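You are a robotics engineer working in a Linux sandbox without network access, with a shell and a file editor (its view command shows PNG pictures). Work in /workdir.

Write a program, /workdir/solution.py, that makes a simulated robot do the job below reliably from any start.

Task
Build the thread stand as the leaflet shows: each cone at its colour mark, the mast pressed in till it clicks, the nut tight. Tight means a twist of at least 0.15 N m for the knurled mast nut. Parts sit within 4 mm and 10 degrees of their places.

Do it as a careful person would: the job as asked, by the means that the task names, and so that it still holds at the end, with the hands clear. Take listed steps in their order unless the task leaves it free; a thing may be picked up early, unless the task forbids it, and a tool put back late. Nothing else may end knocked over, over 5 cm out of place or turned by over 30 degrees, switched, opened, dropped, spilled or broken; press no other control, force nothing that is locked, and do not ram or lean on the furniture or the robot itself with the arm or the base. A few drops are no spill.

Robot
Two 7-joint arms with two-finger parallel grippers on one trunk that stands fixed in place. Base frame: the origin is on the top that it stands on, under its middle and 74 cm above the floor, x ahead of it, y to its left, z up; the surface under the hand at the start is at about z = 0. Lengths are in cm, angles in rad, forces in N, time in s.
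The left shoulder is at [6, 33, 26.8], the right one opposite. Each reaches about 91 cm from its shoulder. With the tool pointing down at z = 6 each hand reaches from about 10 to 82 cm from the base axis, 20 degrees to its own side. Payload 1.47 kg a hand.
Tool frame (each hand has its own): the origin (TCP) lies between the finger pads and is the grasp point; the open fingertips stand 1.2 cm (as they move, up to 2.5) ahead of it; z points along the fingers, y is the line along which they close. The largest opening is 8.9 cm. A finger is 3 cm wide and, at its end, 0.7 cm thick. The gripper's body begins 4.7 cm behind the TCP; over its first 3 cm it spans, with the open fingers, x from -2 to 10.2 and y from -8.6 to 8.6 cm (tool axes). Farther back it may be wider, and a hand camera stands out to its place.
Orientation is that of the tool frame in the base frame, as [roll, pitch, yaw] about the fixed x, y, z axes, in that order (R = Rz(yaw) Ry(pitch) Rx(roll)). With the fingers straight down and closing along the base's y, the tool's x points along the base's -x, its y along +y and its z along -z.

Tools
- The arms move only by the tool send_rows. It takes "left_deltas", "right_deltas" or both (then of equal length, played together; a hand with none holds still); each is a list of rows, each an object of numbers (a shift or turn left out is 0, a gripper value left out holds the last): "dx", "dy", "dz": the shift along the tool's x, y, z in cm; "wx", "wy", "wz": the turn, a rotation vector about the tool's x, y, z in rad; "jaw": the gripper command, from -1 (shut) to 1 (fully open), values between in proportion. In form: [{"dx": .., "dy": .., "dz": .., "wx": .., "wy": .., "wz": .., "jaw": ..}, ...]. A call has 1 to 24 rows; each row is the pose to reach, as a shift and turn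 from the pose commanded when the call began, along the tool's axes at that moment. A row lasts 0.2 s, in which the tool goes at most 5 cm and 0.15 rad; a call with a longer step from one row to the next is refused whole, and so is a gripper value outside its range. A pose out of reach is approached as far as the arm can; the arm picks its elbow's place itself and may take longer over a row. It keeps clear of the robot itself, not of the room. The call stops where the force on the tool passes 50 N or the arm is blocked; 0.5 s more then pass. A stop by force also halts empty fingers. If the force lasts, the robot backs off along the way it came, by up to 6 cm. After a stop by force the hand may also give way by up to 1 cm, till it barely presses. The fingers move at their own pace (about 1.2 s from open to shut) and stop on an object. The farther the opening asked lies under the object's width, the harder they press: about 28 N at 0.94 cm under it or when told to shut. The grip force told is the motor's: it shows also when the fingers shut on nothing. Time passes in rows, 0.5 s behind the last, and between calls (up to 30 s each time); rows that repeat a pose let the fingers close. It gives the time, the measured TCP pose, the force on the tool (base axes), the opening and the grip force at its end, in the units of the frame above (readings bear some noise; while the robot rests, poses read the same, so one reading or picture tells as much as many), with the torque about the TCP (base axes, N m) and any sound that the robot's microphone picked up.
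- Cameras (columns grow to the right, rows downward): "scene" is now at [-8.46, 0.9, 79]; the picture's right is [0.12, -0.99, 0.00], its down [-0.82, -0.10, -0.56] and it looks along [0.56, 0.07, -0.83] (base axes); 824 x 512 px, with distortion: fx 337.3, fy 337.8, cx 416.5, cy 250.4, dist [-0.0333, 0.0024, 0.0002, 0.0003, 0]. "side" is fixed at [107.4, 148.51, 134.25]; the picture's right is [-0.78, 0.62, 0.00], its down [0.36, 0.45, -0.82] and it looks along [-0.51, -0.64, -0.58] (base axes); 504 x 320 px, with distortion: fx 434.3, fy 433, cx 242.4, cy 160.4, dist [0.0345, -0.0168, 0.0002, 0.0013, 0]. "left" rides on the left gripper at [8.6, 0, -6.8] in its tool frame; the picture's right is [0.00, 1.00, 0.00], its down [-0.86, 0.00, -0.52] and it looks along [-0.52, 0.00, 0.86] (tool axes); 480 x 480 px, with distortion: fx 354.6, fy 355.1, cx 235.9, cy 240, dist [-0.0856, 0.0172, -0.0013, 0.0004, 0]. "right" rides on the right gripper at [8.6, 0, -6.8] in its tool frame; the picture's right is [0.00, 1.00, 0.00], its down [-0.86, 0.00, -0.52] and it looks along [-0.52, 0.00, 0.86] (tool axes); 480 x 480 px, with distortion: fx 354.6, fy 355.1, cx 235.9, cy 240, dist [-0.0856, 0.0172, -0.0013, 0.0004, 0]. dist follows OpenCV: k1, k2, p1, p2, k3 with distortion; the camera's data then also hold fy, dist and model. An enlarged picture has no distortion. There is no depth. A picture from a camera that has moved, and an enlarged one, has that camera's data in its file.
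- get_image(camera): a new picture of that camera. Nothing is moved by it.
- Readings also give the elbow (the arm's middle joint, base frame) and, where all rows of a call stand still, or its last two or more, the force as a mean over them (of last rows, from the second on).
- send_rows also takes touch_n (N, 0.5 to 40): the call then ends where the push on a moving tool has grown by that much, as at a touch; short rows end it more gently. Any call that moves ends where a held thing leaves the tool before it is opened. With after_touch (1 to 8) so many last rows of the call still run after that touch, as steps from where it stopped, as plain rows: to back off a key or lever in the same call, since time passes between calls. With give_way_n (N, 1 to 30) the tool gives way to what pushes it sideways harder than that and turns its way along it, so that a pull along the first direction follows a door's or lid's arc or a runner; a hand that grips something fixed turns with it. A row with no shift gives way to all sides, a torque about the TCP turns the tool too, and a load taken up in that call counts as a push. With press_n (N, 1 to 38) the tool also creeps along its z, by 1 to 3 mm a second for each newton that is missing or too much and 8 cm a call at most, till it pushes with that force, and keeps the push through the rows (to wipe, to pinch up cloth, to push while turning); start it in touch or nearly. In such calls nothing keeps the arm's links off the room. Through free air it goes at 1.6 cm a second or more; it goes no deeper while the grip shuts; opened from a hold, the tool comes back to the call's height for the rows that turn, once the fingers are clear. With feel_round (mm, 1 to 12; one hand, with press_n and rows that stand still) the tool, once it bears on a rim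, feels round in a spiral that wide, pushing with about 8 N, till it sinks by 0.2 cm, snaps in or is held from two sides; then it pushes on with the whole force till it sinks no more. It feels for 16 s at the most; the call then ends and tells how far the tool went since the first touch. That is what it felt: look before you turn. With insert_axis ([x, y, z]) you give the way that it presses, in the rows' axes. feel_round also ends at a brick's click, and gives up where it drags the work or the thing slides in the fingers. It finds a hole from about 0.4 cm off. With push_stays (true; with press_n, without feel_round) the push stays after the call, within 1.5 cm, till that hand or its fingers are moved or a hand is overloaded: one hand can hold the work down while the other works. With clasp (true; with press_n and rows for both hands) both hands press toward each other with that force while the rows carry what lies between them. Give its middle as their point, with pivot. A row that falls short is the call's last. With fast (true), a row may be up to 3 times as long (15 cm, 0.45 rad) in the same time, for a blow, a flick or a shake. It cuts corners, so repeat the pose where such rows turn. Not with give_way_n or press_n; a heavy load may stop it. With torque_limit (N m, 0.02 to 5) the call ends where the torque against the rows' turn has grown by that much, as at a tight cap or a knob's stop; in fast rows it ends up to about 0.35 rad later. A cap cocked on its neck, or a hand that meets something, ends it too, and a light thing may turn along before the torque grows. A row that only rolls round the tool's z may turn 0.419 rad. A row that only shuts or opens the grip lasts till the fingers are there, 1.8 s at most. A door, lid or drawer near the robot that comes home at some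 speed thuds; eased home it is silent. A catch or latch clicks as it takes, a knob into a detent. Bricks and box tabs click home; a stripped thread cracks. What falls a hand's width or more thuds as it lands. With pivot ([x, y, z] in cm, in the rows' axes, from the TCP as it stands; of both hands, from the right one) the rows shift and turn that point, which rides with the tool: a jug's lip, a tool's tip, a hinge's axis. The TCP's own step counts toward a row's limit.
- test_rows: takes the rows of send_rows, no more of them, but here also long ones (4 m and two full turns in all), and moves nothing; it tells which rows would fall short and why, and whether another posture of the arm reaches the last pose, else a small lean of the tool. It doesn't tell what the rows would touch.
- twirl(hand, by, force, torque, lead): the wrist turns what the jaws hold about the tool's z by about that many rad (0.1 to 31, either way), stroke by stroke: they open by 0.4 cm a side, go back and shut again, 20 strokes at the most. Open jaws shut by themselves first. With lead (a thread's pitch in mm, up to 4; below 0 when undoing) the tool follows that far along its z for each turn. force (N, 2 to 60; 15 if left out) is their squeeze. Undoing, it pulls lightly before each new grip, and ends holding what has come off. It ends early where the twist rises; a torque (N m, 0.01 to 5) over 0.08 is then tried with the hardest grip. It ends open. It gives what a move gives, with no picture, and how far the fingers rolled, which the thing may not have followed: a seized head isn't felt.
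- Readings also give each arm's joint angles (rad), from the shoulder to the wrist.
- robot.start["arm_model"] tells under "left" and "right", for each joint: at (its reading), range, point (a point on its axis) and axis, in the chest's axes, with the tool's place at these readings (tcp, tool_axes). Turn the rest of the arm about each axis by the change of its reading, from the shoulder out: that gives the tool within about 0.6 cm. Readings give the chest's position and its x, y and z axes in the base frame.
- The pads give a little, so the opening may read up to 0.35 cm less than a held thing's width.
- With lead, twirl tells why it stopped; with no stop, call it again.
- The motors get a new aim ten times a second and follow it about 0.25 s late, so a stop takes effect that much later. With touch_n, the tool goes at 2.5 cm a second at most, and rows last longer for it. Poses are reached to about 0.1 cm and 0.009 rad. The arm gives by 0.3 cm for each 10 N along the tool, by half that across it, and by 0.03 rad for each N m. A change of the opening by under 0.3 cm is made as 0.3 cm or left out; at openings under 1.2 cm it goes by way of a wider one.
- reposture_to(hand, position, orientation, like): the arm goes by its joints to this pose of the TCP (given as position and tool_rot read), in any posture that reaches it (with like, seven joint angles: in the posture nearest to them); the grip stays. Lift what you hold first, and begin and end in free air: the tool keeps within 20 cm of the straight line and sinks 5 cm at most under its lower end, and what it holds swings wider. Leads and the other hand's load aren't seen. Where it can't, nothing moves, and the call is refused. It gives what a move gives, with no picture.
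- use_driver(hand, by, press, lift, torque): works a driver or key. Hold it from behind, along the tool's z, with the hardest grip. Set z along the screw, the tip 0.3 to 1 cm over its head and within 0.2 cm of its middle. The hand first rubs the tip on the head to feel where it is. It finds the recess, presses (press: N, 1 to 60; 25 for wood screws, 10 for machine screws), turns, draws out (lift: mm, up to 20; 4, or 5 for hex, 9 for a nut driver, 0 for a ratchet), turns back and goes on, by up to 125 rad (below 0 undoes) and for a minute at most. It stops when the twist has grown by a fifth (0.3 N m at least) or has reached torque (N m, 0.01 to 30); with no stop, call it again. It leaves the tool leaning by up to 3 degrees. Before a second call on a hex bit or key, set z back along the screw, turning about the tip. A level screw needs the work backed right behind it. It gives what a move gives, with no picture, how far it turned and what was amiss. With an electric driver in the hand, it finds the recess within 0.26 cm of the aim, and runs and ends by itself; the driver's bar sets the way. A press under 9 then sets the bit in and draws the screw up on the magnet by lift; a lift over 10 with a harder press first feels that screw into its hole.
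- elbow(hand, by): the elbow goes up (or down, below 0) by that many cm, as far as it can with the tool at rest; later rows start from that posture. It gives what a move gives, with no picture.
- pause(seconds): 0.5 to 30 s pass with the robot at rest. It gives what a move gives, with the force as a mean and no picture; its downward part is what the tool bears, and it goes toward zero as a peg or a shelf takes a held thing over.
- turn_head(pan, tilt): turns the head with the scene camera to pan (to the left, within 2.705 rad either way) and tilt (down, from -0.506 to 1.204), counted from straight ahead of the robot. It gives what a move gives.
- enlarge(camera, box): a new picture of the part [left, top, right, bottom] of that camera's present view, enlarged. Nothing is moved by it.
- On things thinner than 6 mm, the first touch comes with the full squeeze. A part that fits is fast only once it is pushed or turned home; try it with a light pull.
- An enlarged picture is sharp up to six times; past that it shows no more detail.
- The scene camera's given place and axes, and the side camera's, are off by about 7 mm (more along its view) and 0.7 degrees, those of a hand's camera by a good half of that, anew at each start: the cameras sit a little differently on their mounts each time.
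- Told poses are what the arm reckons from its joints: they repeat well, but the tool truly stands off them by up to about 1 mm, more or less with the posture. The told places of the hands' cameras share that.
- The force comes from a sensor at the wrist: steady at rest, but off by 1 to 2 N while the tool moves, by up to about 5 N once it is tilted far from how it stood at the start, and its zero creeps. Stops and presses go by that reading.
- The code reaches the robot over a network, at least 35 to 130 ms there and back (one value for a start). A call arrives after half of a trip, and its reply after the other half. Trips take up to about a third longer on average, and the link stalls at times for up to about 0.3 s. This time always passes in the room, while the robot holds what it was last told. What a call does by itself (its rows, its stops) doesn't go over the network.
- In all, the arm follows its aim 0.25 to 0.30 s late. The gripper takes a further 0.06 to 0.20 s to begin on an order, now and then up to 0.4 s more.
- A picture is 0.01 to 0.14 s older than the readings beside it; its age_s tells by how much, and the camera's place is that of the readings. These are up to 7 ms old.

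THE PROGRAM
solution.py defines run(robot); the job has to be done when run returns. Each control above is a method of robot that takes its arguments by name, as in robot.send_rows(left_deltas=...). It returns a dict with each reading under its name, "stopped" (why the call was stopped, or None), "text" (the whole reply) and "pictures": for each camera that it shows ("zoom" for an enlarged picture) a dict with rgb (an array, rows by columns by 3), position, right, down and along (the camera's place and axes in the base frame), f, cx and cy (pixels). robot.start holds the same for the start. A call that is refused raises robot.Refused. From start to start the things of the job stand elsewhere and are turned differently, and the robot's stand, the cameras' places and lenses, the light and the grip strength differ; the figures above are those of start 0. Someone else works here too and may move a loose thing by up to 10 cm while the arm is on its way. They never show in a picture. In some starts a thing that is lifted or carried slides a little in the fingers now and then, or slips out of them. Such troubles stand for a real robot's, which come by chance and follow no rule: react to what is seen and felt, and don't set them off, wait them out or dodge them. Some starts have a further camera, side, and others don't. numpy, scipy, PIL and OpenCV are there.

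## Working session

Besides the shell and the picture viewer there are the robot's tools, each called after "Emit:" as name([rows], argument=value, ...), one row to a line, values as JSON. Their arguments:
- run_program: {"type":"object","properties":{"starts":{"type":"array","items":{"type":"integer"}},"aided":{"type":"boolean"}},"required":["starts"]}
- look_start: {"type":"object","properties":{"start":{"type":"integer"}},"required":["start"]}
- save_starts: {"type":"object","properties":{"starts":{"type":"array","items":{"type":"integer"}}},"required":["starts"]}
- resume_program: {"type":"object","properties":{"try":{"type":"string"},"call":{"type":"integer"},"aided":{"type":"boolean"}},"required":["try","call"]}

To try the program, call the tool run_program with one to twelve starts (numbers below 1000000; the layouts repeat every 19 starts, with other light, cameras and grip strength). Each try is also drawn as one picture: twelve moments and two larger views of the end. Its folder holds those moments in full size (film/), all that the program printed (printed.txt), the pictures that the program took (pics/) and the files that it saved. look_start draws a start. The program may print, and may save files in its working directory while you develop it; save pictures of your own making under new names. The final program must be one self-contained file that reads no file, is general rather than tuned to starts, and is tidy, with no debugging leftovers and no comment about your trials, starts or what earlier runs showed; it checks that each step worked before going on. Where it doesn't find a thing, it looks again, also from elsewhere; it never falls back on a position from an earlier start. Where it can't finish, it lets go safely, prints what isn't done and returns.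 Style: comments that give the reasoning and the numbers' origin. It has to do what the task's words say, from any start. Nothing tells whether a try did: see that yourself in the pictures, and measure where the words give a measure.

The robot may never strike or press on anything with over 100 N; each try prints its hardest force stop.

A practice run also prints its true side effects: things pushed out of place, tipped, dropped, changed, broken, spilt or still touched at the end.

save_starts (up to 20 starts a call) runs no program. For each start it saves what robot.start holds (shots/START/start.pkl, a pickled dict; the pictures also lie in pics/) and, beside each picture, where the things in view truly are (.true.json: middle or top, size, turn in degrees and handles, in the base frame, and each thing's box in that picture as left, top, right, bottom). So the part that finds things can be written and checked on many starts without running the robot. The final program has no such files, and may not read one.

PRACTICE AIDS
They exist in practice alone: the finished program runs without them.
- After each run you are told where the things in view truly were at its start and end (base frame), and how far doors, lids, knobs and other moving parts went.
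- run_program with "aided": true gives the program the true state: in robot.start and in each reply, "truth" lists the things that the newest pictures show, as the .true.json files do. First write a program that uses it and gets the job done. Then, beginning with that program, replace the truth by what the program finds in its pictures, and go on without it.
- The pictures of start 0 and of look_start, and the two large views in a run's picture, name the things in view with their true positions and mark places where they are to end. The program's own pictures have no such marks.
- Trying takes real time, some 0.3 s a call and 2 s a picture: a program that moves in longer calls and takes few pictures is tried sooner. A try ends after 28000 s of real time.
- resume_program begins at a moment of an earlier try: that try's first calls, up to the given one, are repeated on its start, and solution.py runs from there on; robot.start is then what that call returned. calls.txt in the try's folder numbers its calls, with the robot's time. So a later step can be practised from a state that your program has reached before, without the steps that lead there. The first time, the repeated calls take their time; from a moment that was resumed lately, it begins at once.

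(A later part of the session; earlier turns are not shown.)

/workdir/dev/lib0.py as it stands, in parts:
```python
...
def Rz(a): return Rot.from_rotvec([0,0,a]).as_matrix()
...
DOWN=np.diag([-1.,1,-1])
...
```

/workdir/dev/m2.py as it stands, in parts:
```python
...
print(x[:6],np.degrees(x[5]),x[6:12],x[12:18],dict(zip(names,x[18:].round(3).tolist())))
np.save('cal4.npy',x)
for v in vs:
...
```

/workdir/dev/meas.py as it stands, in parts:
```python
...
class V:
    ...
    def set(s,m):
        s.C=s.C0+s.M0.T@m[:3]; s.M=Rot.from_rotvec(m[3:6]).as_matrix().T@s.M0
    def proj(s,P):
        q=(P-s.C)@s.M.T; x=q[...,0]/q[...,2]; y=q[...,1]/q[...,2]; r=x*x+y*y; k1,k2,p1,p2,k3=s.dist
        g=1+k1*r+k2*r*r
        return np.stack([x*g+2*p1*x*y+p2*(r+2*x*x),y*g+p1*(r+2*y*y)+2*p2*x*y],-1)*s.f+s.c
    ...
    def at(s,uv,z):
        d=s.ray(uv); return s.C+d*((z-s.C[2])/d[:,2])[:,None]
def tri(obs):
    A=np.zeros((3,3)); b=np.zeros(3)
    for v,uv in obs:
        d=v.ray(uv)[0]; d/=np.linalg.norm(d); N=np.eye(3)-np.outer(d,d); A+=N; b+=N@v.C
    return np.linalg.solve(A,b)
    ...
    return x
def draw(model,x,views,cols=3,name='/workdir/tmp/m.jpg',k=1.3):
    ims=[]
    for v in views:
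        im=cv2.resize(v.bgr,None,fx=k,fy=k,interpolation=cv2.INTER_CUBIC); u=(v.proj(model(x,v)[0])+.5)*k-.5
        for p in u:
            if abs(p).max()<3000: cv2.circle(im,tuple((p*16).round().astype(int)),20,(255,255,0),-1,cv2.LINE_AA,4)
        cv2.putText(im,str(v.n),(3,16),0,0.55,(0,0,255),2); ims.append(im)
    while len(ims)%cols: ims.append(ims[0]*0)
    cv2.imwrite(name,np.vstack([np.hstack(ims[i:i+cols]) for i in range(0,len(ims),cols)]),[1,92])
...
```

Emit:
run_program(starts=[0])

```text
start 0: the program ran to its end; ended at 46 s after 43 calls; force stops 0; side effects: none; picture: runs/005_start0/film.png
truly, at the start (base frame, cm): thread stand base middle [47.2, 12.7, 1.8], turned -9.0 degrees; spool pin middle [38.5, -28.2, 5.7], turned 96.0 degrees; white cone saucer middle [62.5, -27.7, 1.8], turned 79.0 degrees; black cone holder middle [43.5, -14.5, 2.9], turned 65.0 degrees; red thread cone middle [35.7, 46.9, 5.3], turned 92.0 degrees; spool pin middle [37.8, -21.9, 5.7], turned 96.0 degrees; white cone saucer middle [58.5, -7.8, 1.8], turned 28.0 degrees; black cone holder middle [41.5, -35.0, 1.1], turned -178.0 degrees; yellow thread cone middle [36.1, 37.9, 5.3], turned 153.0 degrees; spool pin middle [37.2, -15.5, 5.7], turned 96.0 degrees; white cone saucer middle [51.4, -22.1, 1.8], turned 84.0 degrees; black cone holder middle [42.4, -25.4, 2.9], turned 68.0 degrees; teal thread cone middle [38.7, 53.4, 5.3], turned -105.0 degrees; spool pin middle [36.5, -9.1, 5.7], turned 96.0 degrees; white cone saucer middle [59.2, -18.4, 1.8], turned 33.0 degrees; black cone holder middle [30.5, -24.0, 1.1], turned -57.0 degrees
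truly, at the end (base frame, cm): thread stand base middle [47.2, 12.7, 1.8], turned -9.0 degrees; spool pin middle [38.5, -28.2, 5.7], turned 96.0 degrees; white cone saucer middle [62.5, -27.7, 1.8], turned 79.0 degrees; black cone holder middle [43.5, -14.5, 2.9], turned 65.0 degrees; red thread cone middle [35.7, 46.9, 5.3], turned 92.0 degrees; spool pin middle [37.8, -21.9, 5.7], turned 96.0 degrees; white cone saucer middle [58.5, -7.8, 1.8], turned 28.0 degrees; black cone holder middle [41.5, -35.0, 1.1], turned -178.0 degrees; yellow thread cone middle [36.1, 37.9, 5.3], turned 153.0 degrees; spool pin middle [37.2, -15.5, 5.7], turned 96.0 degrees; white cone saucer middle [51.4, -22.1, 1.8], turned 84.0 degrees; black cone holder middle [42.4, -25.4, 2.9], turned 68.0 degrees; teal thread cone middle [38.7, 53.4, 5.3], turned -105.0 degrees; spool pin middle [36.5, -9.1, 5.7], turned 96.0 degrees; white cone saucer middle [59.2, -18.4, 1.8], turned 33.0 degrees; black cone holder middle [30.5, -24.0, 1.1], turned -57.0 degrees
right [48 -5 22] [48.04, -5.0, 21.99] [0.742, 0.126, -0.164, 1.915, 0.028, 1.103, 0.571] None 4.1
left [48.  32.7 39.9] [48.0, 32.72, 39.82] [-0.384, -0.01, -0.11, 1.82, 0.897, 1.845, 1.096] None 7.1
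jaw 1 8.88 0.0 [48.03, -4.98, 21.99] [-3.138, 0.002, -0.002] [0.742, 0.126, -0.164, 1.915, 0.028, 1.103, 0.569] [-0.384, -0.01, -0.11, 1.82, 0.897, 1.845, 1.096]
jaw -0.5 2.19 0.0 [48.03, -4.98, 21.99] [-3.138, 0.002, -0.002] [0.742, 0.126, -0.164, 1.915, 0.028, 1.103, 0.569] [-0.384, -0.01, -0.11, 1.82, 0.897, 1.845, 1.096]
right [48 -5 22] [48.05, -5.04, 22.0] [0.433, 0.126, 0.161, 1.916, -0.023, 1.103, -0.965] None 17.7
jaw 1 8.88 0.0 [48.05, -5.02, 22.0] [3.142, 0.0, 1.569] [0.435, 0.126, 0.161, 1.915, -0.023, 1.101, -0.965] [-0.384, -0.01, -0.11, 1.82, 0.897, 1.845, 1.096]
jaw 0.2 5.37 0.0 [48.05, -5.02, 22.0] [3.142, 0.0, 1.569] [0.435, 0.126, 0.161, 1.915, -0.023, 1.101, -0.965] [-0.384, -0.01, -0.11, 1.82, 0.897, 1.845, 1.096]
jaw -0.5 2.16 0.1 [48.05, -5.02, 22.0] [3.142, 0.0, 1.569] [0.435, 0.126, 0.161, 1.916, -0.023, 1.101, -0.965] [-0.384, -0.01, -0.11, 1.82, 0.897, 1.845, 1.096]
jaw -0.75 1.08 0.0 [48.05, -5.02, 21.99] [3.142, 0.0, 1.569] [0.435, 0.126, 0.161, 1.916, -0.023, 1.101, -0.965] [-0.384, -0.01, -0.11, 1.82, 0.897, 1.845, 1.096]
jaw -1 0.0 22.6 [48.05, -5.02, 21.99] [3.142, 0.0, 1.569] [0.435, 0.126, 0.161, 1.916, -0.023, 1.101, -0.965] [-0.384, -0.01, -0.11, 1.82, 0.897, 1.845, 1.096]
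jaw -0.5 2.19 0.1 [48.05, -5.02, 21.98] [3.142, 0.0, 1.569] [0.435, 0.126, 0.161, 1.916, -0.023, 1.101, -0.965] [-0.384, -0.01, -0.11, 1.82, 0.897, 1.845, 1.096]
left [48.  19.7 25.9] [47.94, 19.7, 25.88] [-0.211, -0.042, 0.056, 2.243, 1.042, 1.375, 0.953] None 39.5
right [48 -5 22] [48.0, -5.04, 22.0] [0.764, 0.126, -0.187, 1.915, 0.028, 1.105, 0.565] None 43.3
jaw -0.5 2.19 0.1 [48.0, -5.03, 22.01] [-3.142, 0.002, 0.003] [0.763, 0.126, -0.185, 1.915, 0.028, 1.105, 0.564] [-0.211, -0.044, 0.056, 2.243, 1.042, 1.374, 0.955]
```

```bash
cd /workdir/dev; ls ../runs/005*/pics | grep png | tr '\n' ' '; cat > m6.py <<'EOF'
from meas import *
from lib0 import *
import sys
cal=np.load('cal4.npy')
fs=sorted(int(f.split('/')[-1][:3]) for f in glob.glob('/workdir/runs/005*/pics/*_zoom.png')); fl=sorted(int(f.split('/')[-1][:3]) for f in glob.glob('/workdir/runs/005*/pics/*_left.png'))[1:]
print(fs,fl)
def ortho(n,yaw,ax,rng,k,off=0):
    v=V(5,n); v.set(cal[12:18]); R=Rz(yaw)@DOWN
    a,z=np.meshgrid(np.arange(rng[0],rng[1],1/k),np.arange(rng[2],rng[3],1/k))
    P=np.zeros(a.shape+(3,)); P[...,ax]=a; P[...,2]=z; P[...,1-ax]=off
    u=v.proj(P@R.T+[48.03,-5.01,22]).astype(np.float32)
    im=cv2.remap(v.bgr,u[...,0],u[...,1],cv2.INTER_CUBIC); im=(255*(im/255.)**.6).astype(np.uint8); ov=im.copy()
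    st=1 if k>25 else 2
    for x in range(int(rng[0]),int(rng[1])+1,st): cv2.line(ov,(int((x-rng[0])*k),0),(int((x-rng[0])*k),2000),(255,255,0),1); cv2.putText(im,str(x),(int((x-rng[0])*k)+1,12),0,.4,(0,0,255),1)
    for y in range(int(rng[2]),int(rng[3])+1,st): cv2.line(ov,(0,int((y-rng[2])*k)),(2000,int((y-rng[2])*k)),(255,255,0),1); cv2.putText(im,str(y),(0,int((y-rng[2])*k)-1),0,.4,(0,0,255),1)
    return cv2.addWeighted(im,.8,ov,.2,0)
top=[ortho(fs[1],np.pi,0,(-8,12,-16,4),32),ortho(fs[2],-np.pi/2,1,(-10,10,-16,4),32),ortho(fs[4],-np.pi/2,1,(-10,10,-16,4),32)]
bot=[ortho(fs[8],np.pi,0,(-5,5,-6,4),64,off=1.3),ortho(fs[7],-np.pi/2,1,(-5,5,-6,4),64),ortho(fl[1],np.pi,0,(-20,20,-36,4),16)]
cv2.imwrite('/workdir/tmp/m.jpg',np.vstack([np.hstack(top),np.hstack(bot)]),[1,92])
EOF
python3 m6.py
```

```text
000_left.png 000_right.png 000_scene.png 000_side.png 007_left.png 008_zoom.png 012_left.png 013_zoom.png 014_scene.png 015_side.png 020_zoom.png 021_left.png 022_right.png 025_zoom.png 029_zoom.png 030_left.png 031_right.png 034_zoom.png 038_zoom.png 044_zoom.png 049_zoom.png 050_scene.png [8, 13, 20, 25, 29, 34, 38, 44, 49] [7, 12, 21, 30]
```

View /workdir/tmp/m.jpg

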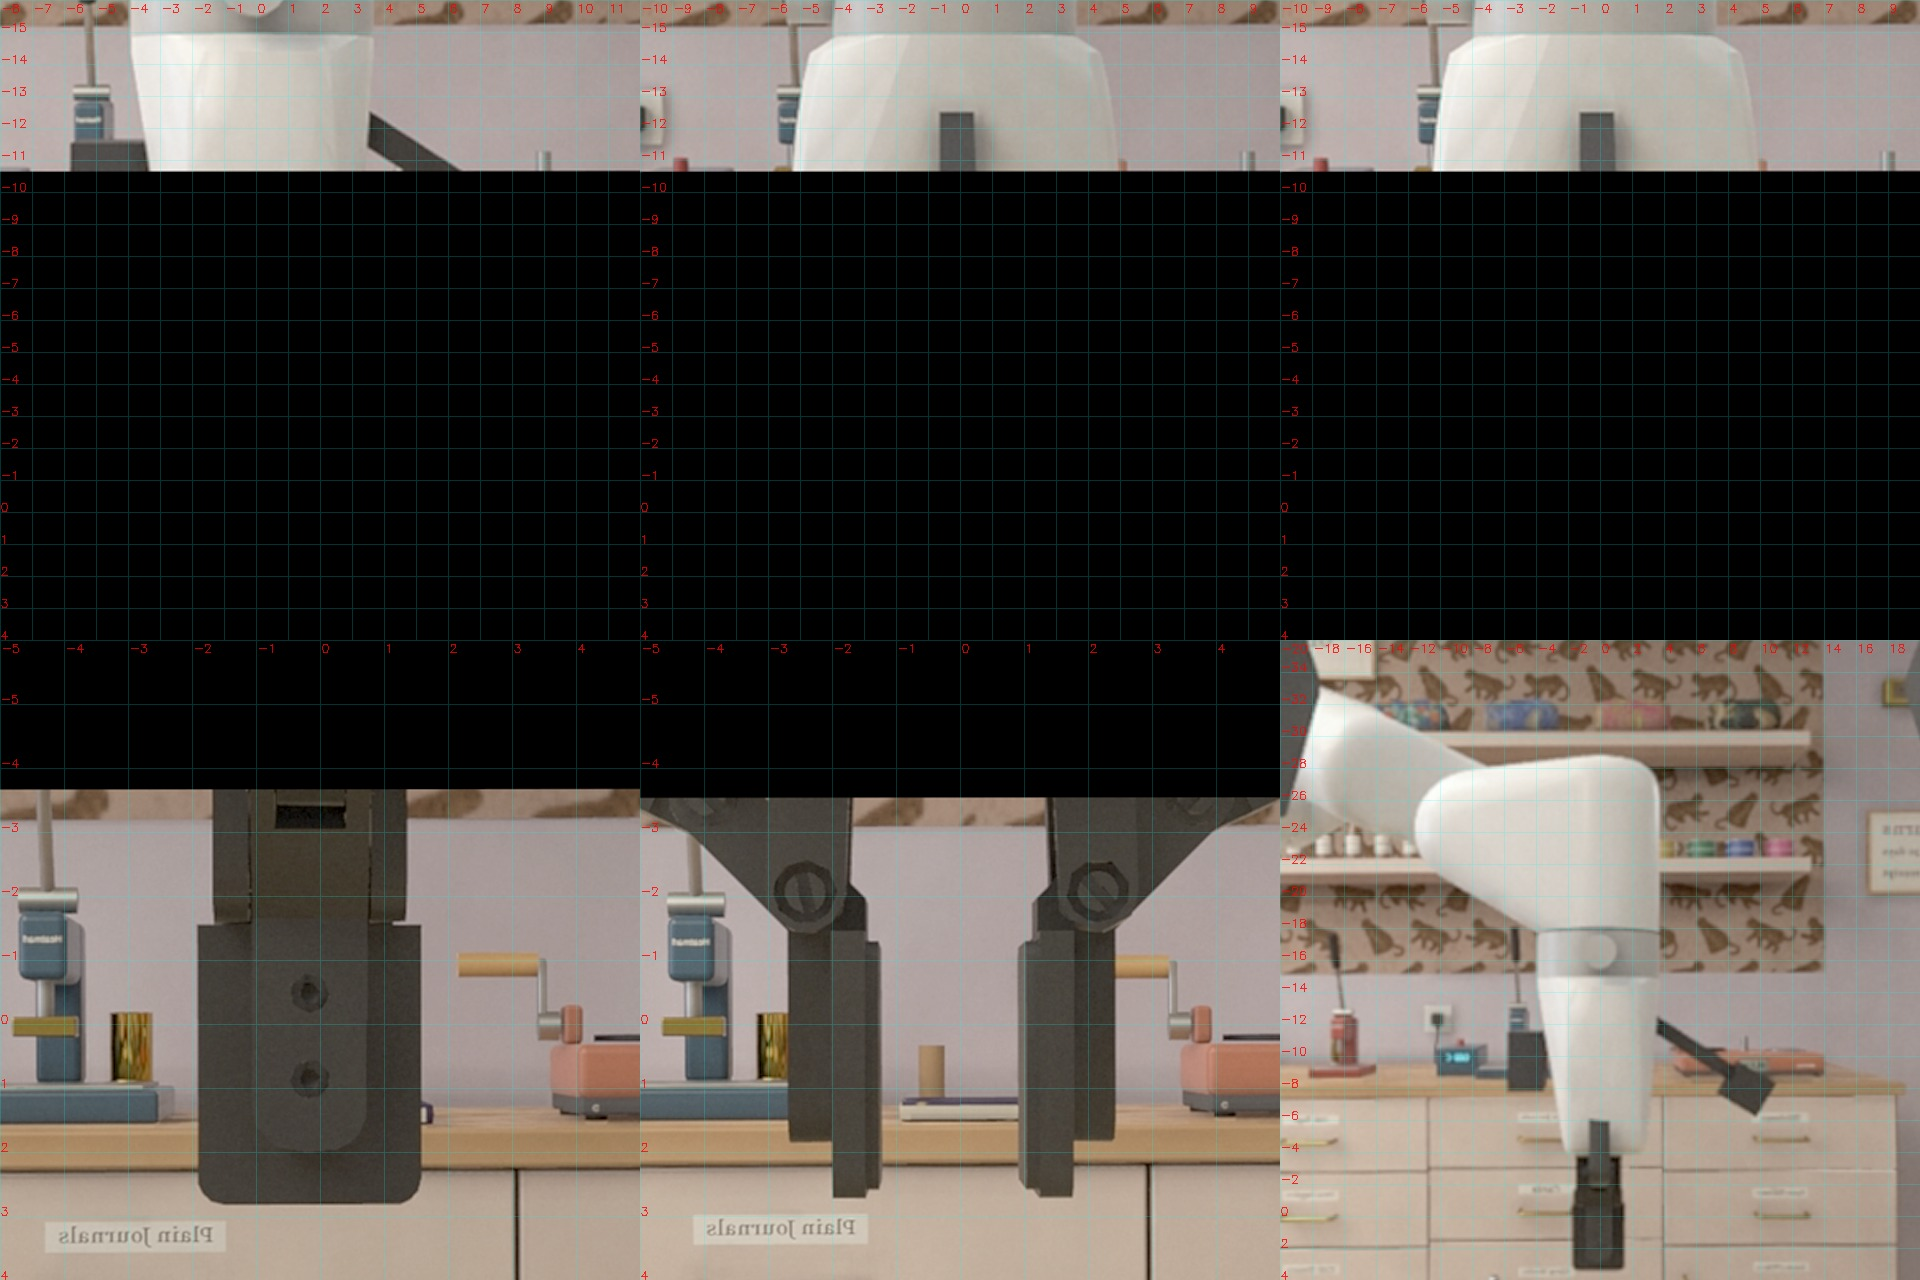

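```bash
cd /workdir/dev; sed -i '/^top=/,$d' m6.py; cat >> m6.py <<'EOF'
top=[ortho(12,np.pi,0,(-8,12,-16,4),32),ortho(21,-np.pi/2,1,(-10,10,-16,4),32),ortho(30,-np.pi/2,1,(-10,10,-16,4),32)]
bot=[ortho(30,-np.pi/2,1,(-20,20,-36,4),16),cv2.resize(cv2.imread(glob.glob('/workdir/runs/005*/pics/031_right.png')[0]),(640,640)),cv2.resize(cv2.imread(glob.glob('/workdir/runs/005*/pics/015_side.png')[0])[20:280,60:320],(640,640))]
cv2.imwrite('/workdir/tmp/m.jpg',np.vstack([np.hstack(top),np.hstack(bot)]),[1,92])
EOF
python3 m6.py
```

```text
[8, 13, 20, 25, 29, 34, 38, 44, 49] [7, 12, 21, 30]
```

View /workdir/tmp/m.jpg

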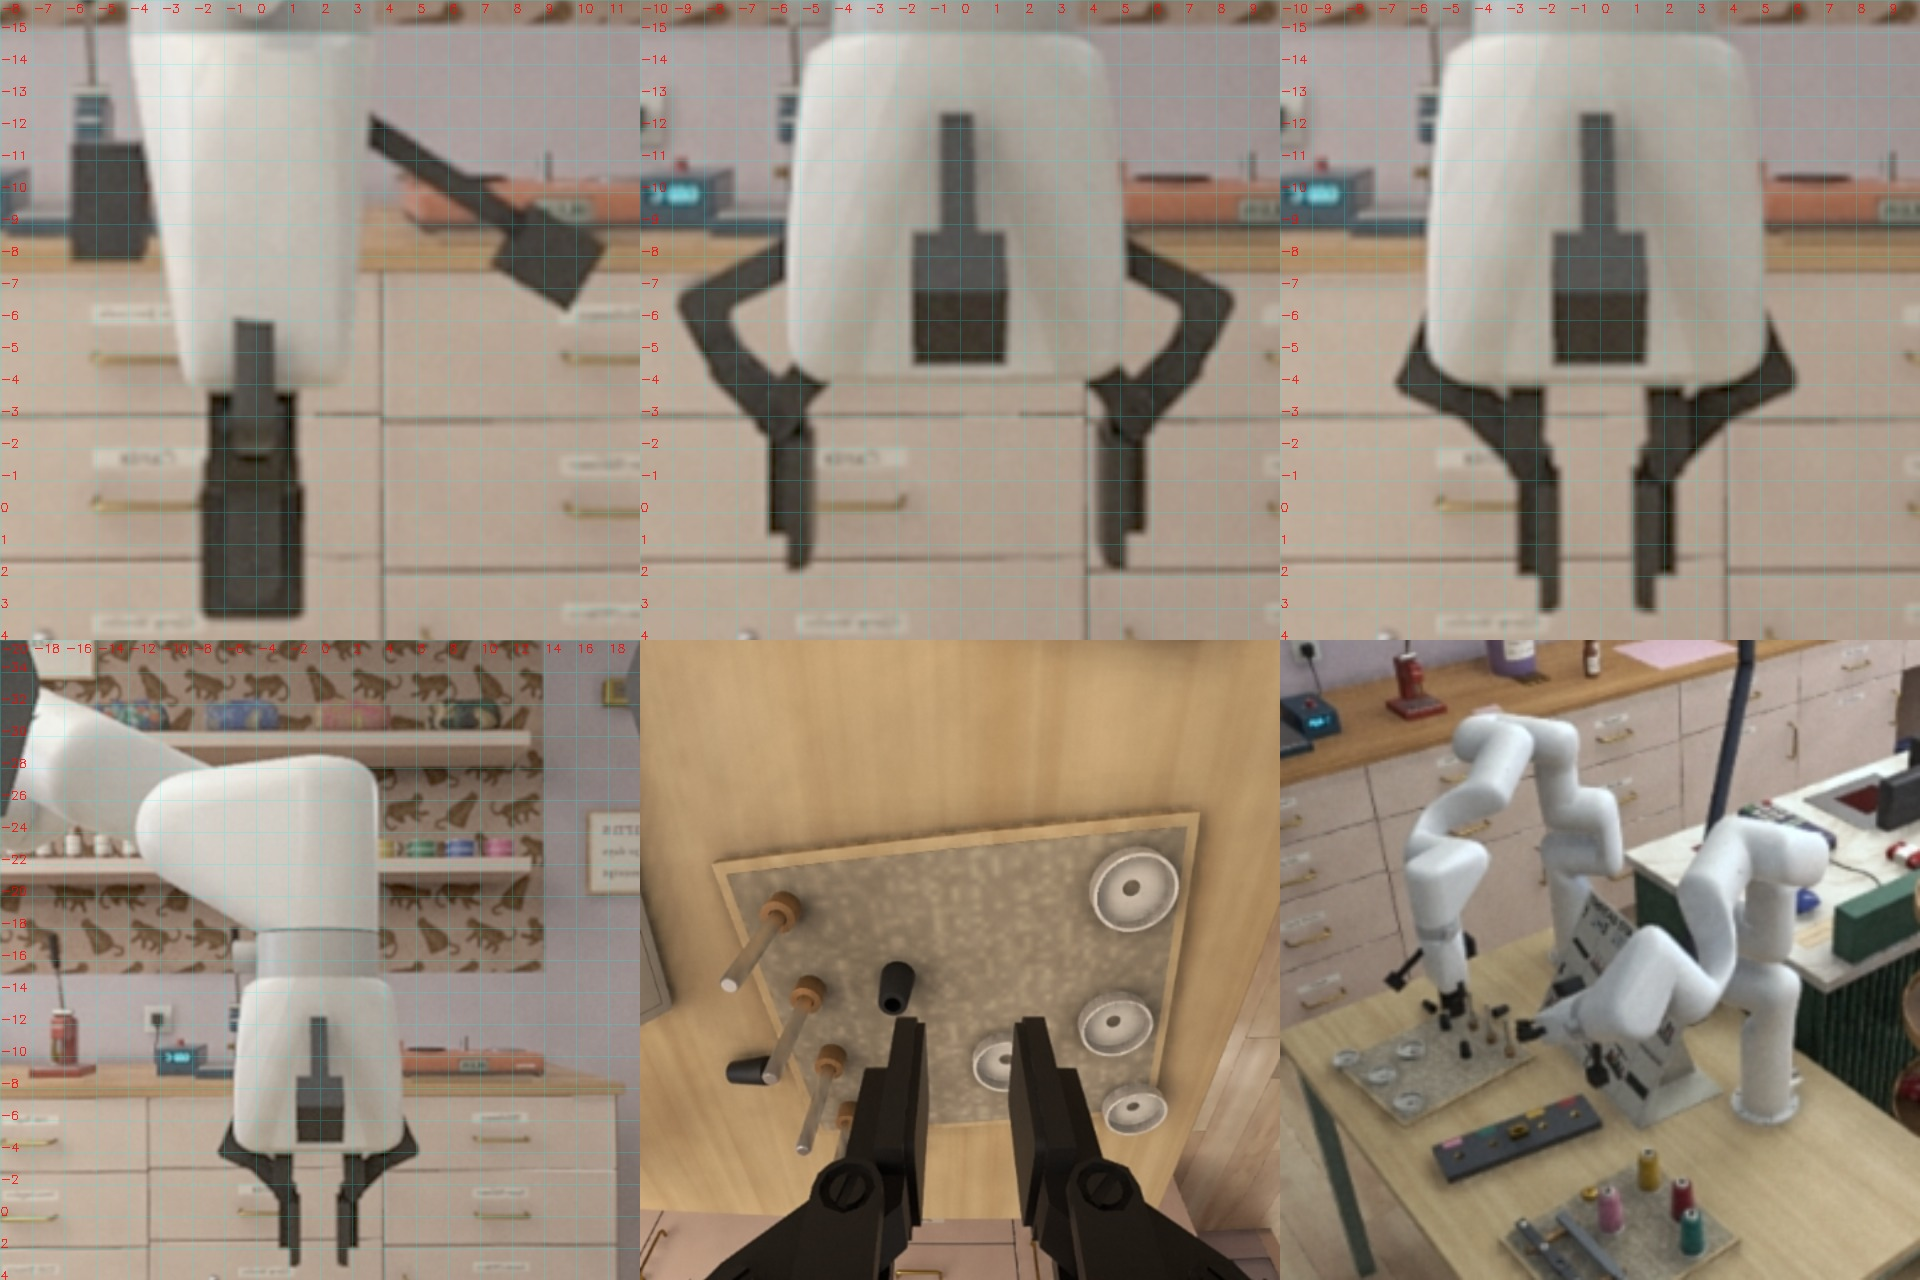

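```bash
cd /workdir/dev
cat > m7.py <<'EOF'
from meas import *
import pickle
np.set_printoptions(precision=1,suppress=True,linewidth=150)
cal=np.load('cal4.npy')
a=V(2,7); a.set(cal[6:12]); s=V(5,0) 
import json
class S(V):
    def __init__(s,st):
        p=pickle.load(open(f'/workdir/shots/{st}/start.pkl','rb'))['pictures']['scene']
        s.bgr=p['rgb'][...,::-1].copy(); s.C0=p['position']; s.M0=np.array([p['right'],p['down'],p['along']]); s.f=np.array([p['f'],p['fy']]); s.c=np.array([p['cx'],p['cy']])-.5; s.dist=p['dist']; s.set(np.zeros(6))
s=S(0)
print('bottom',a.at([(42,205),(354,225)],0.3))
print('top',tri([(a,(344,445)),(s,(543,346))]))
print('topL at z', s.at([(296,300),(543,346)],29))
ims=[]
for st in range(19):
    s=S(st); C=np.array([[26.5,22.5,0],[26.5,-22.5,0],[16,-22.5,29],[16,22.5,29]])
    u=s.proj(C); im=s.bgr.copy(); cv2.polylines(im,[u.round().astype(np.int32)],True,(255,0,0),1); ims.append(im[250:420,200:660])
ims.append(ims[0]*0)
cv2.imwrite('/workdir/tmp/m.jpg',np.vstack([np.hstack(ims[i:i+4]) for i in range(0,20,4)]),[1,92])
EOF
python3 m7.py
```

```text
bottom [[ 28.5  24.    0.3]
 [ 25.7 -17.7   0.3]]
top [ 11.1 -16.9  26.6]
topL at z [[ 13.2  23.3  29. ]
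 [ 10.2 -16.2  29. ]]
```

View /workdir/tmp/m.jpg

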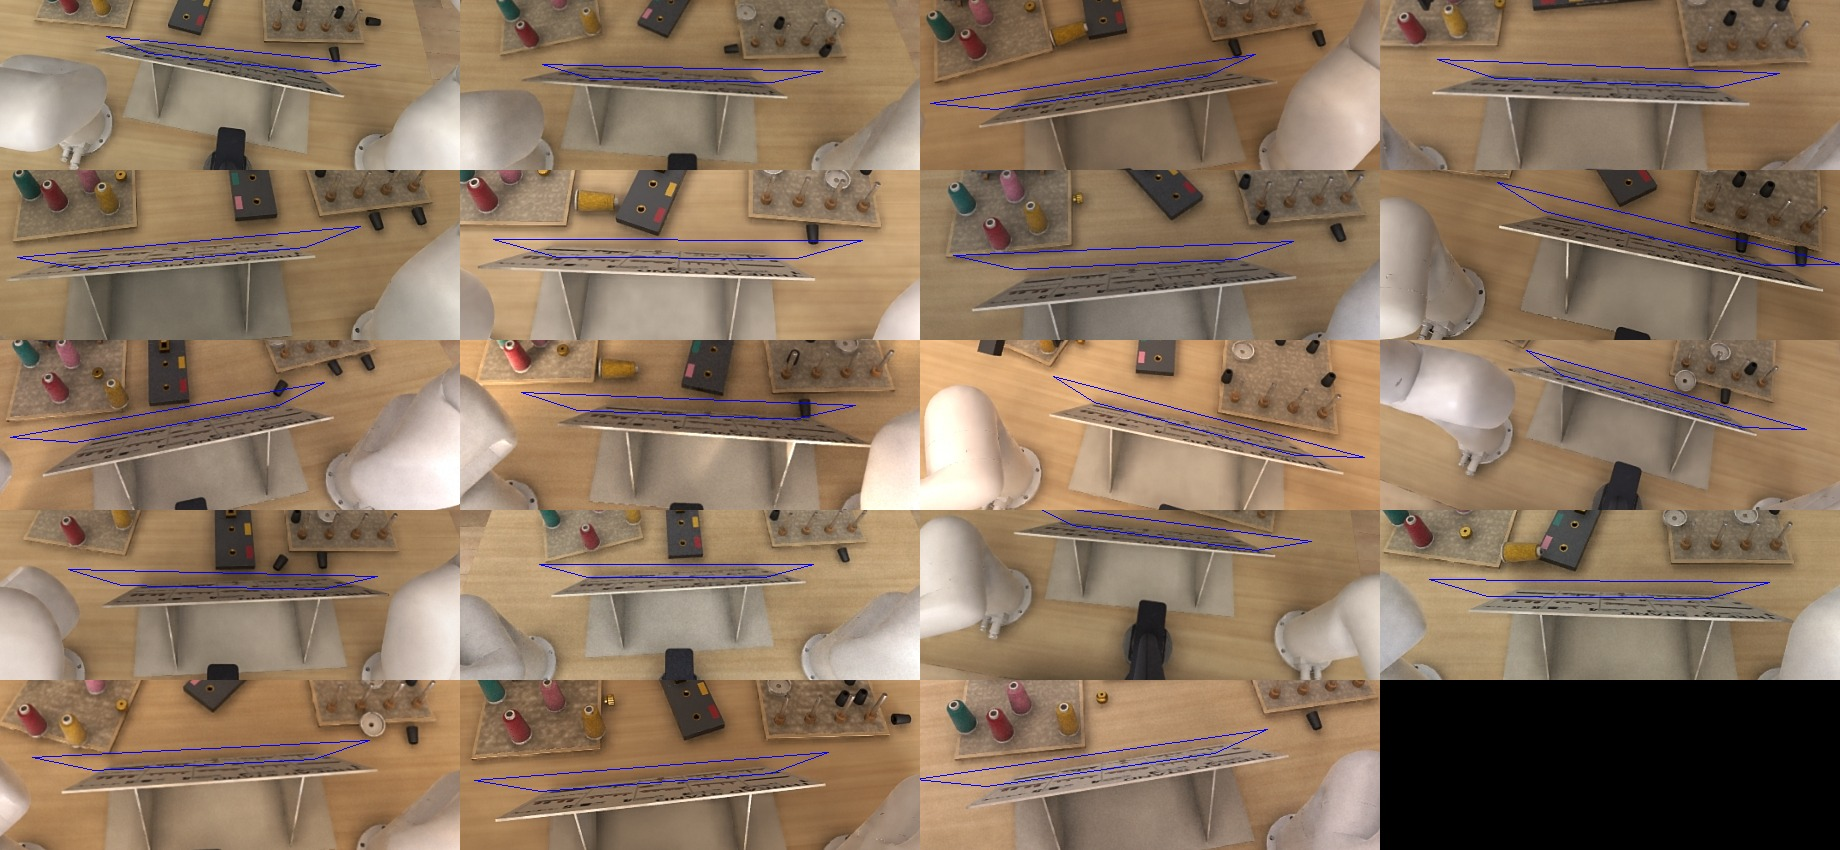

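```bash
mkdir -p /workdir/src; cd /workdir/src
cat > a_geometry.py <<'EOF'
import itertools
from collections import namedtuple

import cv2
import numpy as np
from scipy.ndimage import gaussian_filter1d, maximum_filter
from scipy.spatial.transform import Rotation

UP = np.array([0.0, 0.0, 1.0])
TAU = 2 * np.pi


# ---------------------------------------------------------------------------
# Geometry. Lengths are in cm, angles in rad, poses are 4 x 4 matrices.
# ---------------------------------------------------------------------------

def spin(axis, angle):
    """Rotation matrices about axis 0, 1 or 2, for one angle or an array."""
    angle = np.asarray(angle, float)
    i, j = (axis + 1) % 3, (axis + 2) % 3
    out = np.zeros(angle.shape + (3, 3))
    out[..., axis, axis] = 1
    out[..., i, i] = out[..., j, j] = np.cos(angle)
    out[..., j, i] = np.sin(angle)
    out[..., i, j] = -np.sin(angle)
    return out


def pose(place=(0, 0, 0), turn=None):
    out = np.eye(4)
    out[:3, 3] = place
    if turn is not None:
        out[:3, :3] = turn
    return out


def inverse(T):
    return pose(-T[:3, :3].T @ T[:3, 3], T[:3, :3].T)


def apply(T, points):
    return np.asarray(points, float) @ T[:3, :3].T + T[:3, 3]


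def undo(T, points):
    return (np.asarray(points, float) - T[:3, 3]) @ T[:3, :3]


def shifted(T, by):
    return pose(T[:3, 3] + by, T[:3, :3])


def twist(six):
    """The pose given by a shift and a rotation vector."""
    return pose(six[:3], cv2.Rodrigues(np.array(six[3:6], float))[0])


def untwist(T):
    return np.r_[T[:3, 3], Rotation.from_matrix(T[:3, :3]).as_rotvec()]


def unit(v):
    return v / (np.linalg.norm(v, axis=-1, keepdims=True) + 1e-12)


def angle_between(a, b):
    return float(np.arccos(np.clip(unit(a) @ unit(b), -1, 1)))


def least_turn(a, b):
    """The smallest rotation that takes direction a to direction b."""
    axis = np.cross(a, b)
    if np.linalg.norm(axis) < 1e-6:
        axis = np.cross(a, [0.6, 0.8, 0.1])
    return twist(np.r_[0, 0, 0, unit(axis) * angle_between(a, b)])[:3, :3]


def between(A, B, share):
    return A @ twist(share * untwist(inverse(A) @ B))
EOF
cat > d_arm.py <<'EOF'


# ---------------------------------------------------------------------------
# The arm and the gripper as the planner sees them.
# ---------------------------------------------------------------------------

# The links of robot.start["arm_model"] with all joints at zero, where the axes
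# are z, y, z, y, z, y, z: shoulder to elbow, elbow to wrist, wrist to TCP.
UPPER_ARM = np.array([5.25, 0.0, 29.3])
FOREARM = np.array([-7.75, 0.0, 34.25])
HAND = np.array([-7.6, 0.0, 24.68])
STRETCHED = np.arctan2(UPPER_ARM[0], UPPER_ARM[2]) - np.arctan2(FOREARM[0], FOREARM[2])
FULL_OPENING = 8.88
DOWN = np.diag([-1.0, 1.0, -1.0])

# Balls (x, y, z, radius) that cover the links in pictures of the arm, by the
# number of joints that turn them and from the shoulder, elbow or wrist.
LINK_BALLS = {
    2: [(0, 0, 0, 5.5), (0, 7, 0, 5.5), (0, 8, 6, 5), (0, 5, 12, 5), (0, 0, 17, 5)],
    3: [(1, 0, 23, 5), (5.25, 0, 29.3, 5.5)],
    4: [(0, -7, 0, 5), (-3, -7, 6, 5), (-6, -4, 11, 5), (-7.75, 0, 16, 4.7)],
    5: [(0, 0, -14, 4.5), (0, 3, -10, 4.5), (0, 6, -5, 4), (0, 6.5, 0, 4)],
    6: [(0, 0, 0, 4.5), (-4, 0, 0, 4.5), (-7.6, 0, -0.5, 4.2), (-7.6, 0, 3.5, 4.2),
        (-4, 0, 3, 4), (-7.6, 0, 7.5, 4.2)],
}


def finger_reach(opening):
    """How far the fingertips stand ahead of the TCP. Each finger swings on a
    5.5 cm link, which gives the stated 1.2 cm when open and 2.5 cm at most."""
    sideways = 3.55 - (FULL_OPENING - opening) / 2
    return np.sqrt(5.5 ** 2 - sideways ** 2) - 3.0


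def gripper_balls(opening):
    """Balls (x, y, z, radius) in the tool frame that fill the gripper, as
    measured in pictures of one hand from the other."""
    half, tip = opening / 2, finger_reach(opening)
    side = [(x, half + 0.35, tip - back, 0.36)
            for x in np.linspace(-1.25, 1.25, 6) for back in np.linspace(0.35, 3.85, 8)]
    side += [(x, half + 0.9, tip - back, 0.5)
             for x in (-0.35, 0.35) for back in np.linspace(1.3, 3.7, 4)]
    side += [(x, half + 1.1, tip - 4.6, 0.8) for x in (-0.8, 0, 0.8)]
    for share in np.linspace(0.2, 1, 5):
        side.append((0, half + 1.2 + 2.4 * share, tip - 4.4 - 3.2 * share, 0.95))
        side += [(x, (half + 1.1) * (1 - share) + 2 * share, (tip - 4.6) * (1 - share) - 7.5 * share, 0.8)
                 for x in (-0.8, 0.8)]
    side += [(x, y, -5.6, 1.0) for x in (-1.3, 0, 1.3) for y in (0.5, 1.7, 2.9, 4.1)]
    side += [(0, y, z, r) for z, r in ((-7.5, 2.7), (-10, 3.2), (-12.5, 3.6)) for y in (0.9, 5.3 - r)]
    middle = [(0, 0, -16, 4.9), (9.3, 0, -8.2, 2.1), (7.2, 0, -9.7, 1.0), (5.3, 0, -11, 1.0)]
    side = np.array(side)
    return np.vstack([side, side * [1, -1, 1, 1], middle])


class ArmModel:
    """Kinematics of one arm. Joint angles are as the robot reads them."""

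    def __init__(self, start, name):
        model = start["arm_model"][name]
        self.shoulder = np.add(model["point"][0], start["chest position"])
        self.limits = np.array(model["range"])
        # The left arm counts its joints about z the other way round.
        self.signs = np.where(np.arange(7) % 2, 1.0, np.sign(model["axis"][0][2]))

    def links(self, joints):
        """For rows of joint angles: the tool poses and the links' balls."""
        q = np.atleast_2d(joints) * self.signs
        turn, origin, balls = np.eye(3), np.tile(self.shoulder, (len(q), 1)), []
        for i in range(7):
            if i == 3:
                origin = origin + turn @ UPPER_ARM
            elif i == 4:
                origin = origin + turn @ FOREARM
            elif i == 6:
                origin = origin + turn @ HAND
            turn = turn @ spin(1 if i % 2 else 2, q[:, i])
            for *place, radius in LINK_BALLS.get(i + 1, ()):
                balls.append(np.c_[origin + turn @ np.array(place, float), np.full(len(q), radius)])
        tools = np.tile(np.eye(4), (len(q), 1, 1))
        tools[:, :3, :3], tools[:, :3, 3] = turn @ spin(2, np.pi), origin
        return tools, np.stack(balls, 1)

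    def postures(self, tool):
        """All postures that reach a tool pose, one family for each angle of the
        last joint. That angle fixes the wrist, its distance from the shoulder
        fixes the elbow's bend, and the elbow has to swing round to where the
        fifth axis is square to the sixth."""
        q7 = np.linspace(*self.limits[6], 141)
        R6 = tool[:3, :3] @ spin(2, np.pi - q7)
        wrist = tool[:3, 3] - R6 @ HAND - self.shoulder
        a, b = np.linalg.norm(UPPER_ARM), np.linalg.norm(FOREARM)
        bend = ((wrist ** 2).sum(1) - a * a - b * b) / (2 * a * b)
        q4 = STRETCHED + np.arccos(np.clip(bend, -1, 1))
        span = UPPER_ARM + spin(1, q4) @ FOREARM
        slope = np.arctan2(span[:, 0], span[:, 2])
        along, sixth = unit(wrist), R6[:, :, 1]
        shared = (along * sixth).sum(1)
        across = sixth - shared[:, None] * along
        swing = -shared / np.tan(q4 - slope) / (np.linalg.norm(across, axis=1) + 1e-9)
        ok = np.tile((abs(bend) < 1) & (abs(swing) < 1), 2)
        swing = np.clip(swing, -1, 1)[:, None]
        across = unit(across)
        aside = np.sqrt(1 - swing ** 2) * np.cross(along, across)
        out = np.vstack([swing * across + aside, swing * across - aside])[ok]
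        along, slope, q4, q7, R6 = (np.concatenate([v, v])[ok] for v in (along, slope, q4, q7, R6))
        R3 = np.stack([out, np.cross(along, out), along], -1) @ spin(1, -slope)
        rest = (R3 @ spin(1, q4)).transpose(0, 2, 1) @ R6
        q5, q6 = np.arctan2(-rest[:, 0, 1], rest[:, 1, 1]), np.arctan2(-rest[:, 2, 0], rest[:, 2, 2])
        q6 = np.where(q6 < -np.pi / 2 - 0.5, q6 + TAU, q6)
        found = [np.c_[np.arctan2(s * R3[:, 1, 2], s * R3[:, 0, 2]), s * np.arccos(np.clip(R3[:, 2, 2], -1, 1)),
                       np.arctan2(s * R3[:, 2, 1], -s * R3[:, 2, 0]), q4, q5, q6, q7] for s in (1, -1)]
        q = np.vstack(found) * self.signs
        return q[((q > self.limits[:, 0]) & (q < self.limits[:, 1])).all(1)]
EOF
cd ../dev; cat > t_arm.py <<'EOF'
import pickle,time
exec(open('../src/a_geometry.py').read()); exec(open('../src/d_arm.py').read())
np.set_printoptions(precision=3,suppress=True,linewidth=150)
ims=[]
for st,cam in ((0,'scene'),(14,'scene'),(9,'scene'),(0,'side')):
    d=pickle.load(open(f'/workdir/shots/{st}/start.pkl','rb')); p=d['pictures'][cam]; im=p['rgb'][...,::-1].copy(); k=1 if cam=='scene' else 2.6
    im=cv2.resize(im,None,fx=k,fy=k)
    for h in ('left','right'):
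        m=ArmModel(d,h); q=np.array(d[h+'_joint angles']); T,B=m.links(q)
        t=time.time(); Q=m.postures(T[0]); t=time.time()-t
        print(T[0,:3,3]-d[h+'_position'],len(Q),abs(m.links(Q)[0]-T[0]).max(),np.linalg.norm(Q-q,axis=1).min(),round(t,4))
        G=gripper_balls(8.88); G[:,:3]=apply(T[0],G[:,:3])
        for b in np.vstack([B[0],G[-12:]]):
            c=np.array([p['right'],p['down'],p['along']])@(b[:3]-p['position']); x=c[:2]/c[2]; x*=1+p['dist'][0]*(x@x)
            cv2.circle(im,tuple(((x*p['f']+[p['cx'],p['cy']])*k).astype(int)),int(k*b[3]*p['f']/c[2]),(255,0,0),1,cv2.LINE_AA)
    ims.append(im[:512,:824])
cv2.imwrite('/workdir/tmp/m.jpg',np.vstack([np.hstack(ims[:2]),np.hstack(ims[2:])]),[1,92])
EOF
python3 t_arm.py
```

```text
[-0.022 -0.06  -0.066] 224 1.3184319413994672e-08 0.015292881740977558 0.0011
[-0.005  0.    -0.015] 115 8.662976114237608e-09 0.034407366681480395 0.0007
[-0.     0.002 -0.015] 352 3.3639011576269695e-09 0.03189681332606805 0.0008
[-0.034  0.03   0.019] 130 8.338041368460836e-09 0.0010753968704668858 0.0007
[ 0.036 -0.009  0.008] 147 1.678321126519222e-08 0.03572544064838216 0.0008
[-0.027  0.062 -0.031] 100 7.317511485638306e-09 0.039252898533489164 0.0006
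[-0.022 -0.06  -0.066] 224 1.3184319413994672e-08 0.015292881740977558 0.0008
[-0.005  0.    -0.015] 115 8.662976114237608e-09 0.034407366681480395 0.0006
```

View /workdir/tmp/m.jpg

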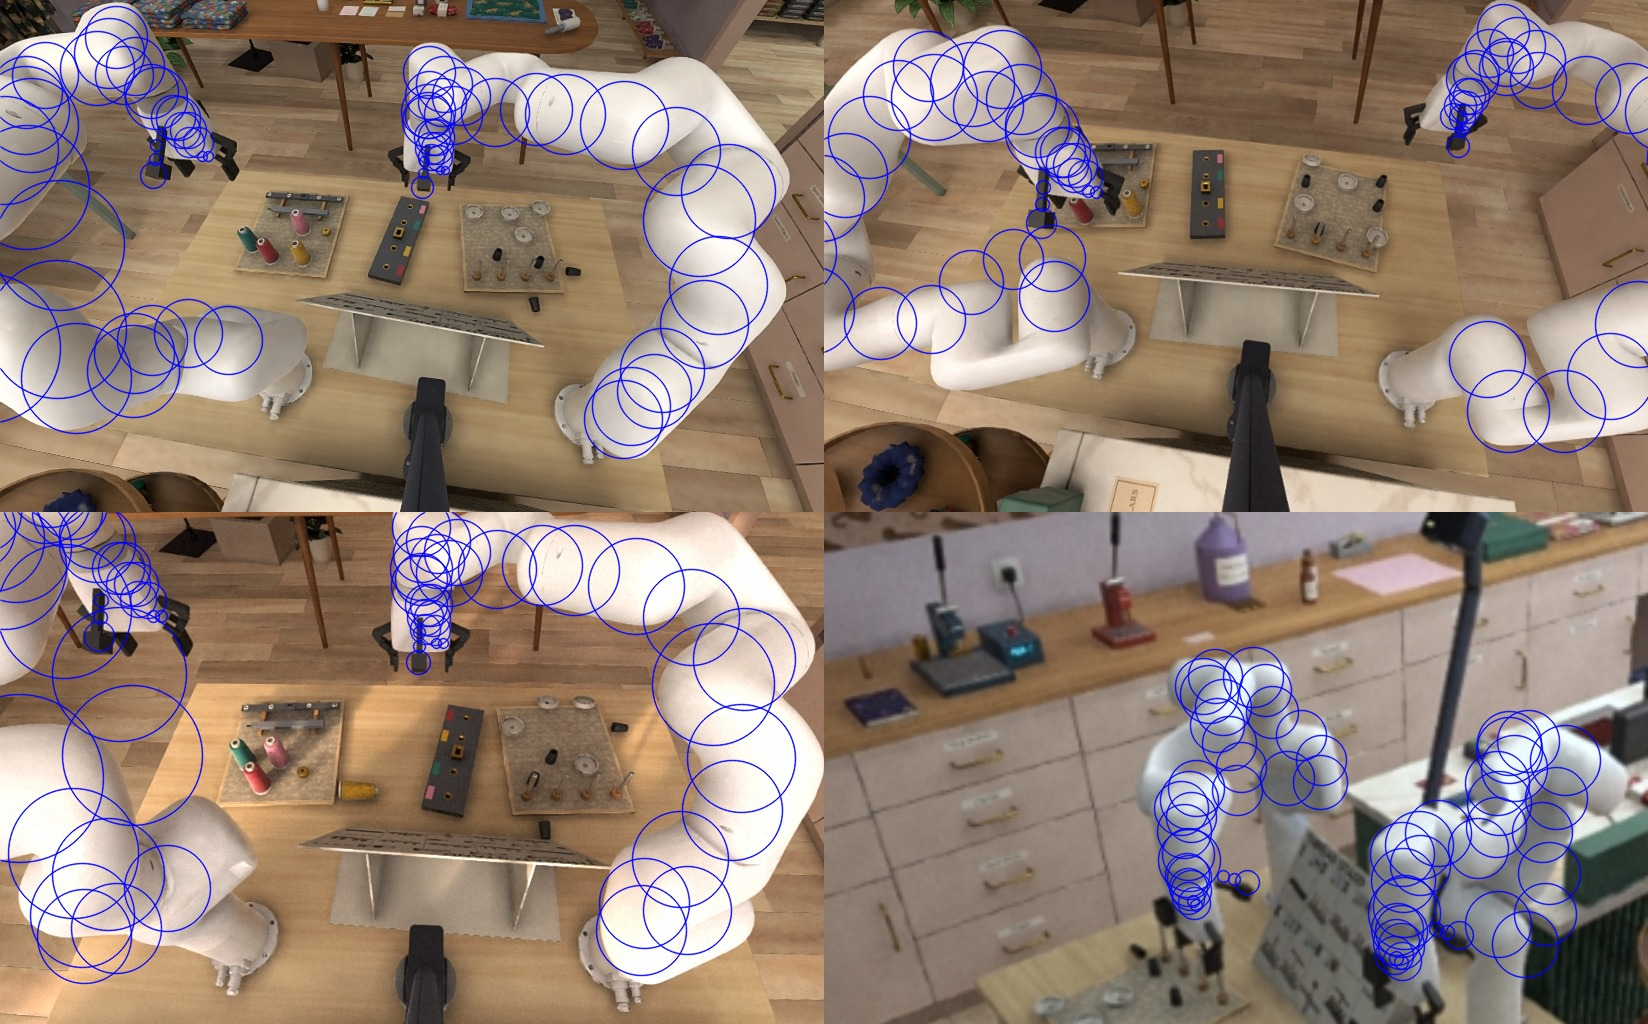

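```bash
cd /workdir/dev; cat > t_carve.py <<'EOF'
import pickle
exec(open('../src/a_geometry.py').read()); exec(open('../src/d_arm.py').read())
D=[pickle.load(open(f'/workdir/shots/{st}/start.pkl','rb')) for st in range(19)]
def frames(m,q):
    q=q*m.signs; turn=np.eye(3); o=m.shoulder; out=[]
    for i in range(7):
        if i==3:o=o+turn@UPPER_ARM
        if i==4:o=o+turn@FOREARM
        turn=turn@spin(1 if i%2 else 2,q[i]); out.append(pose(o,turn))
    return out
masks=[]
for d in D:
    im=cv2.GaussianBlur(d['pictures']['scene']['rgb'].astype(float),(0,0),1); c=(im[...,0]-im[...,2])/(im[...,0]+im[...,2]+1)
    t=np.percentile(c,[15,70]); masks.append(c<t.mean())
rows=[]
for h in ('left','right'):
    tiles=[]
    for link,zr in ((2,(-10,22)),(3,(10,42)),(4,(-10,22)),(5,(-22,10))):
        g=np.stack(np.meshgrid(np.arange(-16,16,.5),np.arange(-16,16,.5),np.arange(*zr,.5),indexing='ij'),-1); bad=np.zeros(g.shape[:3]); n=bad.copy()
        for d,mk in zip(D,masks):
            p=d['pictures']['scene']; P=apply(frames(ArmModel(d,h),np.array(d[h+'_joint angles']))[link-1],g)
            c=(P-p['position'])@np.array([p['right'],p['down'],p['along']]).T; x=c[...,:2]/c[...,2:]; x*=1+p['dist'][0]*(x*x).sum(-1,keepdims=True); u=(x*p['f']+[p['cx'],p['cy']]).astype(int)
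            ok=(u>=0).all(-1)&(u[...,0]<824)&(u[...,1]<512); bad+=ok&~mk[u[...,1].clip(0,511),u[...,0].clip(0,823)]; n+=ok
        occ=(bad<=1)&(n>5)
        im=occ[26:38].mean(0).T if link!=4 else occ[12:38].mean(0).T*1.5
        im=cv2.cvtColor(cv2.resize((im.clip(0,1)*255).astype(np.uint8),None,fx=6,fy=6,interpolation=0),cv2.COLOR_GRAY2BGR)
        for k in range(0,32,4): cv2.putText(im,str(k-16),(k*12,10),0,.4,(0,0,255)); cv2.putText(im,str(k+zr[0]),(0,k*12),0,.4,(0,200,0))
        cv2.line(im,(192,0),(192,384),(255,0,0)); tiles.append(im)
    rows.append(np.hstack(tiles))
cv2.imwrite('/workdir/tmp/m.jpg',np.vstack(rows))
EOF
python3 t_carve.py
```

```text
(no output)
```

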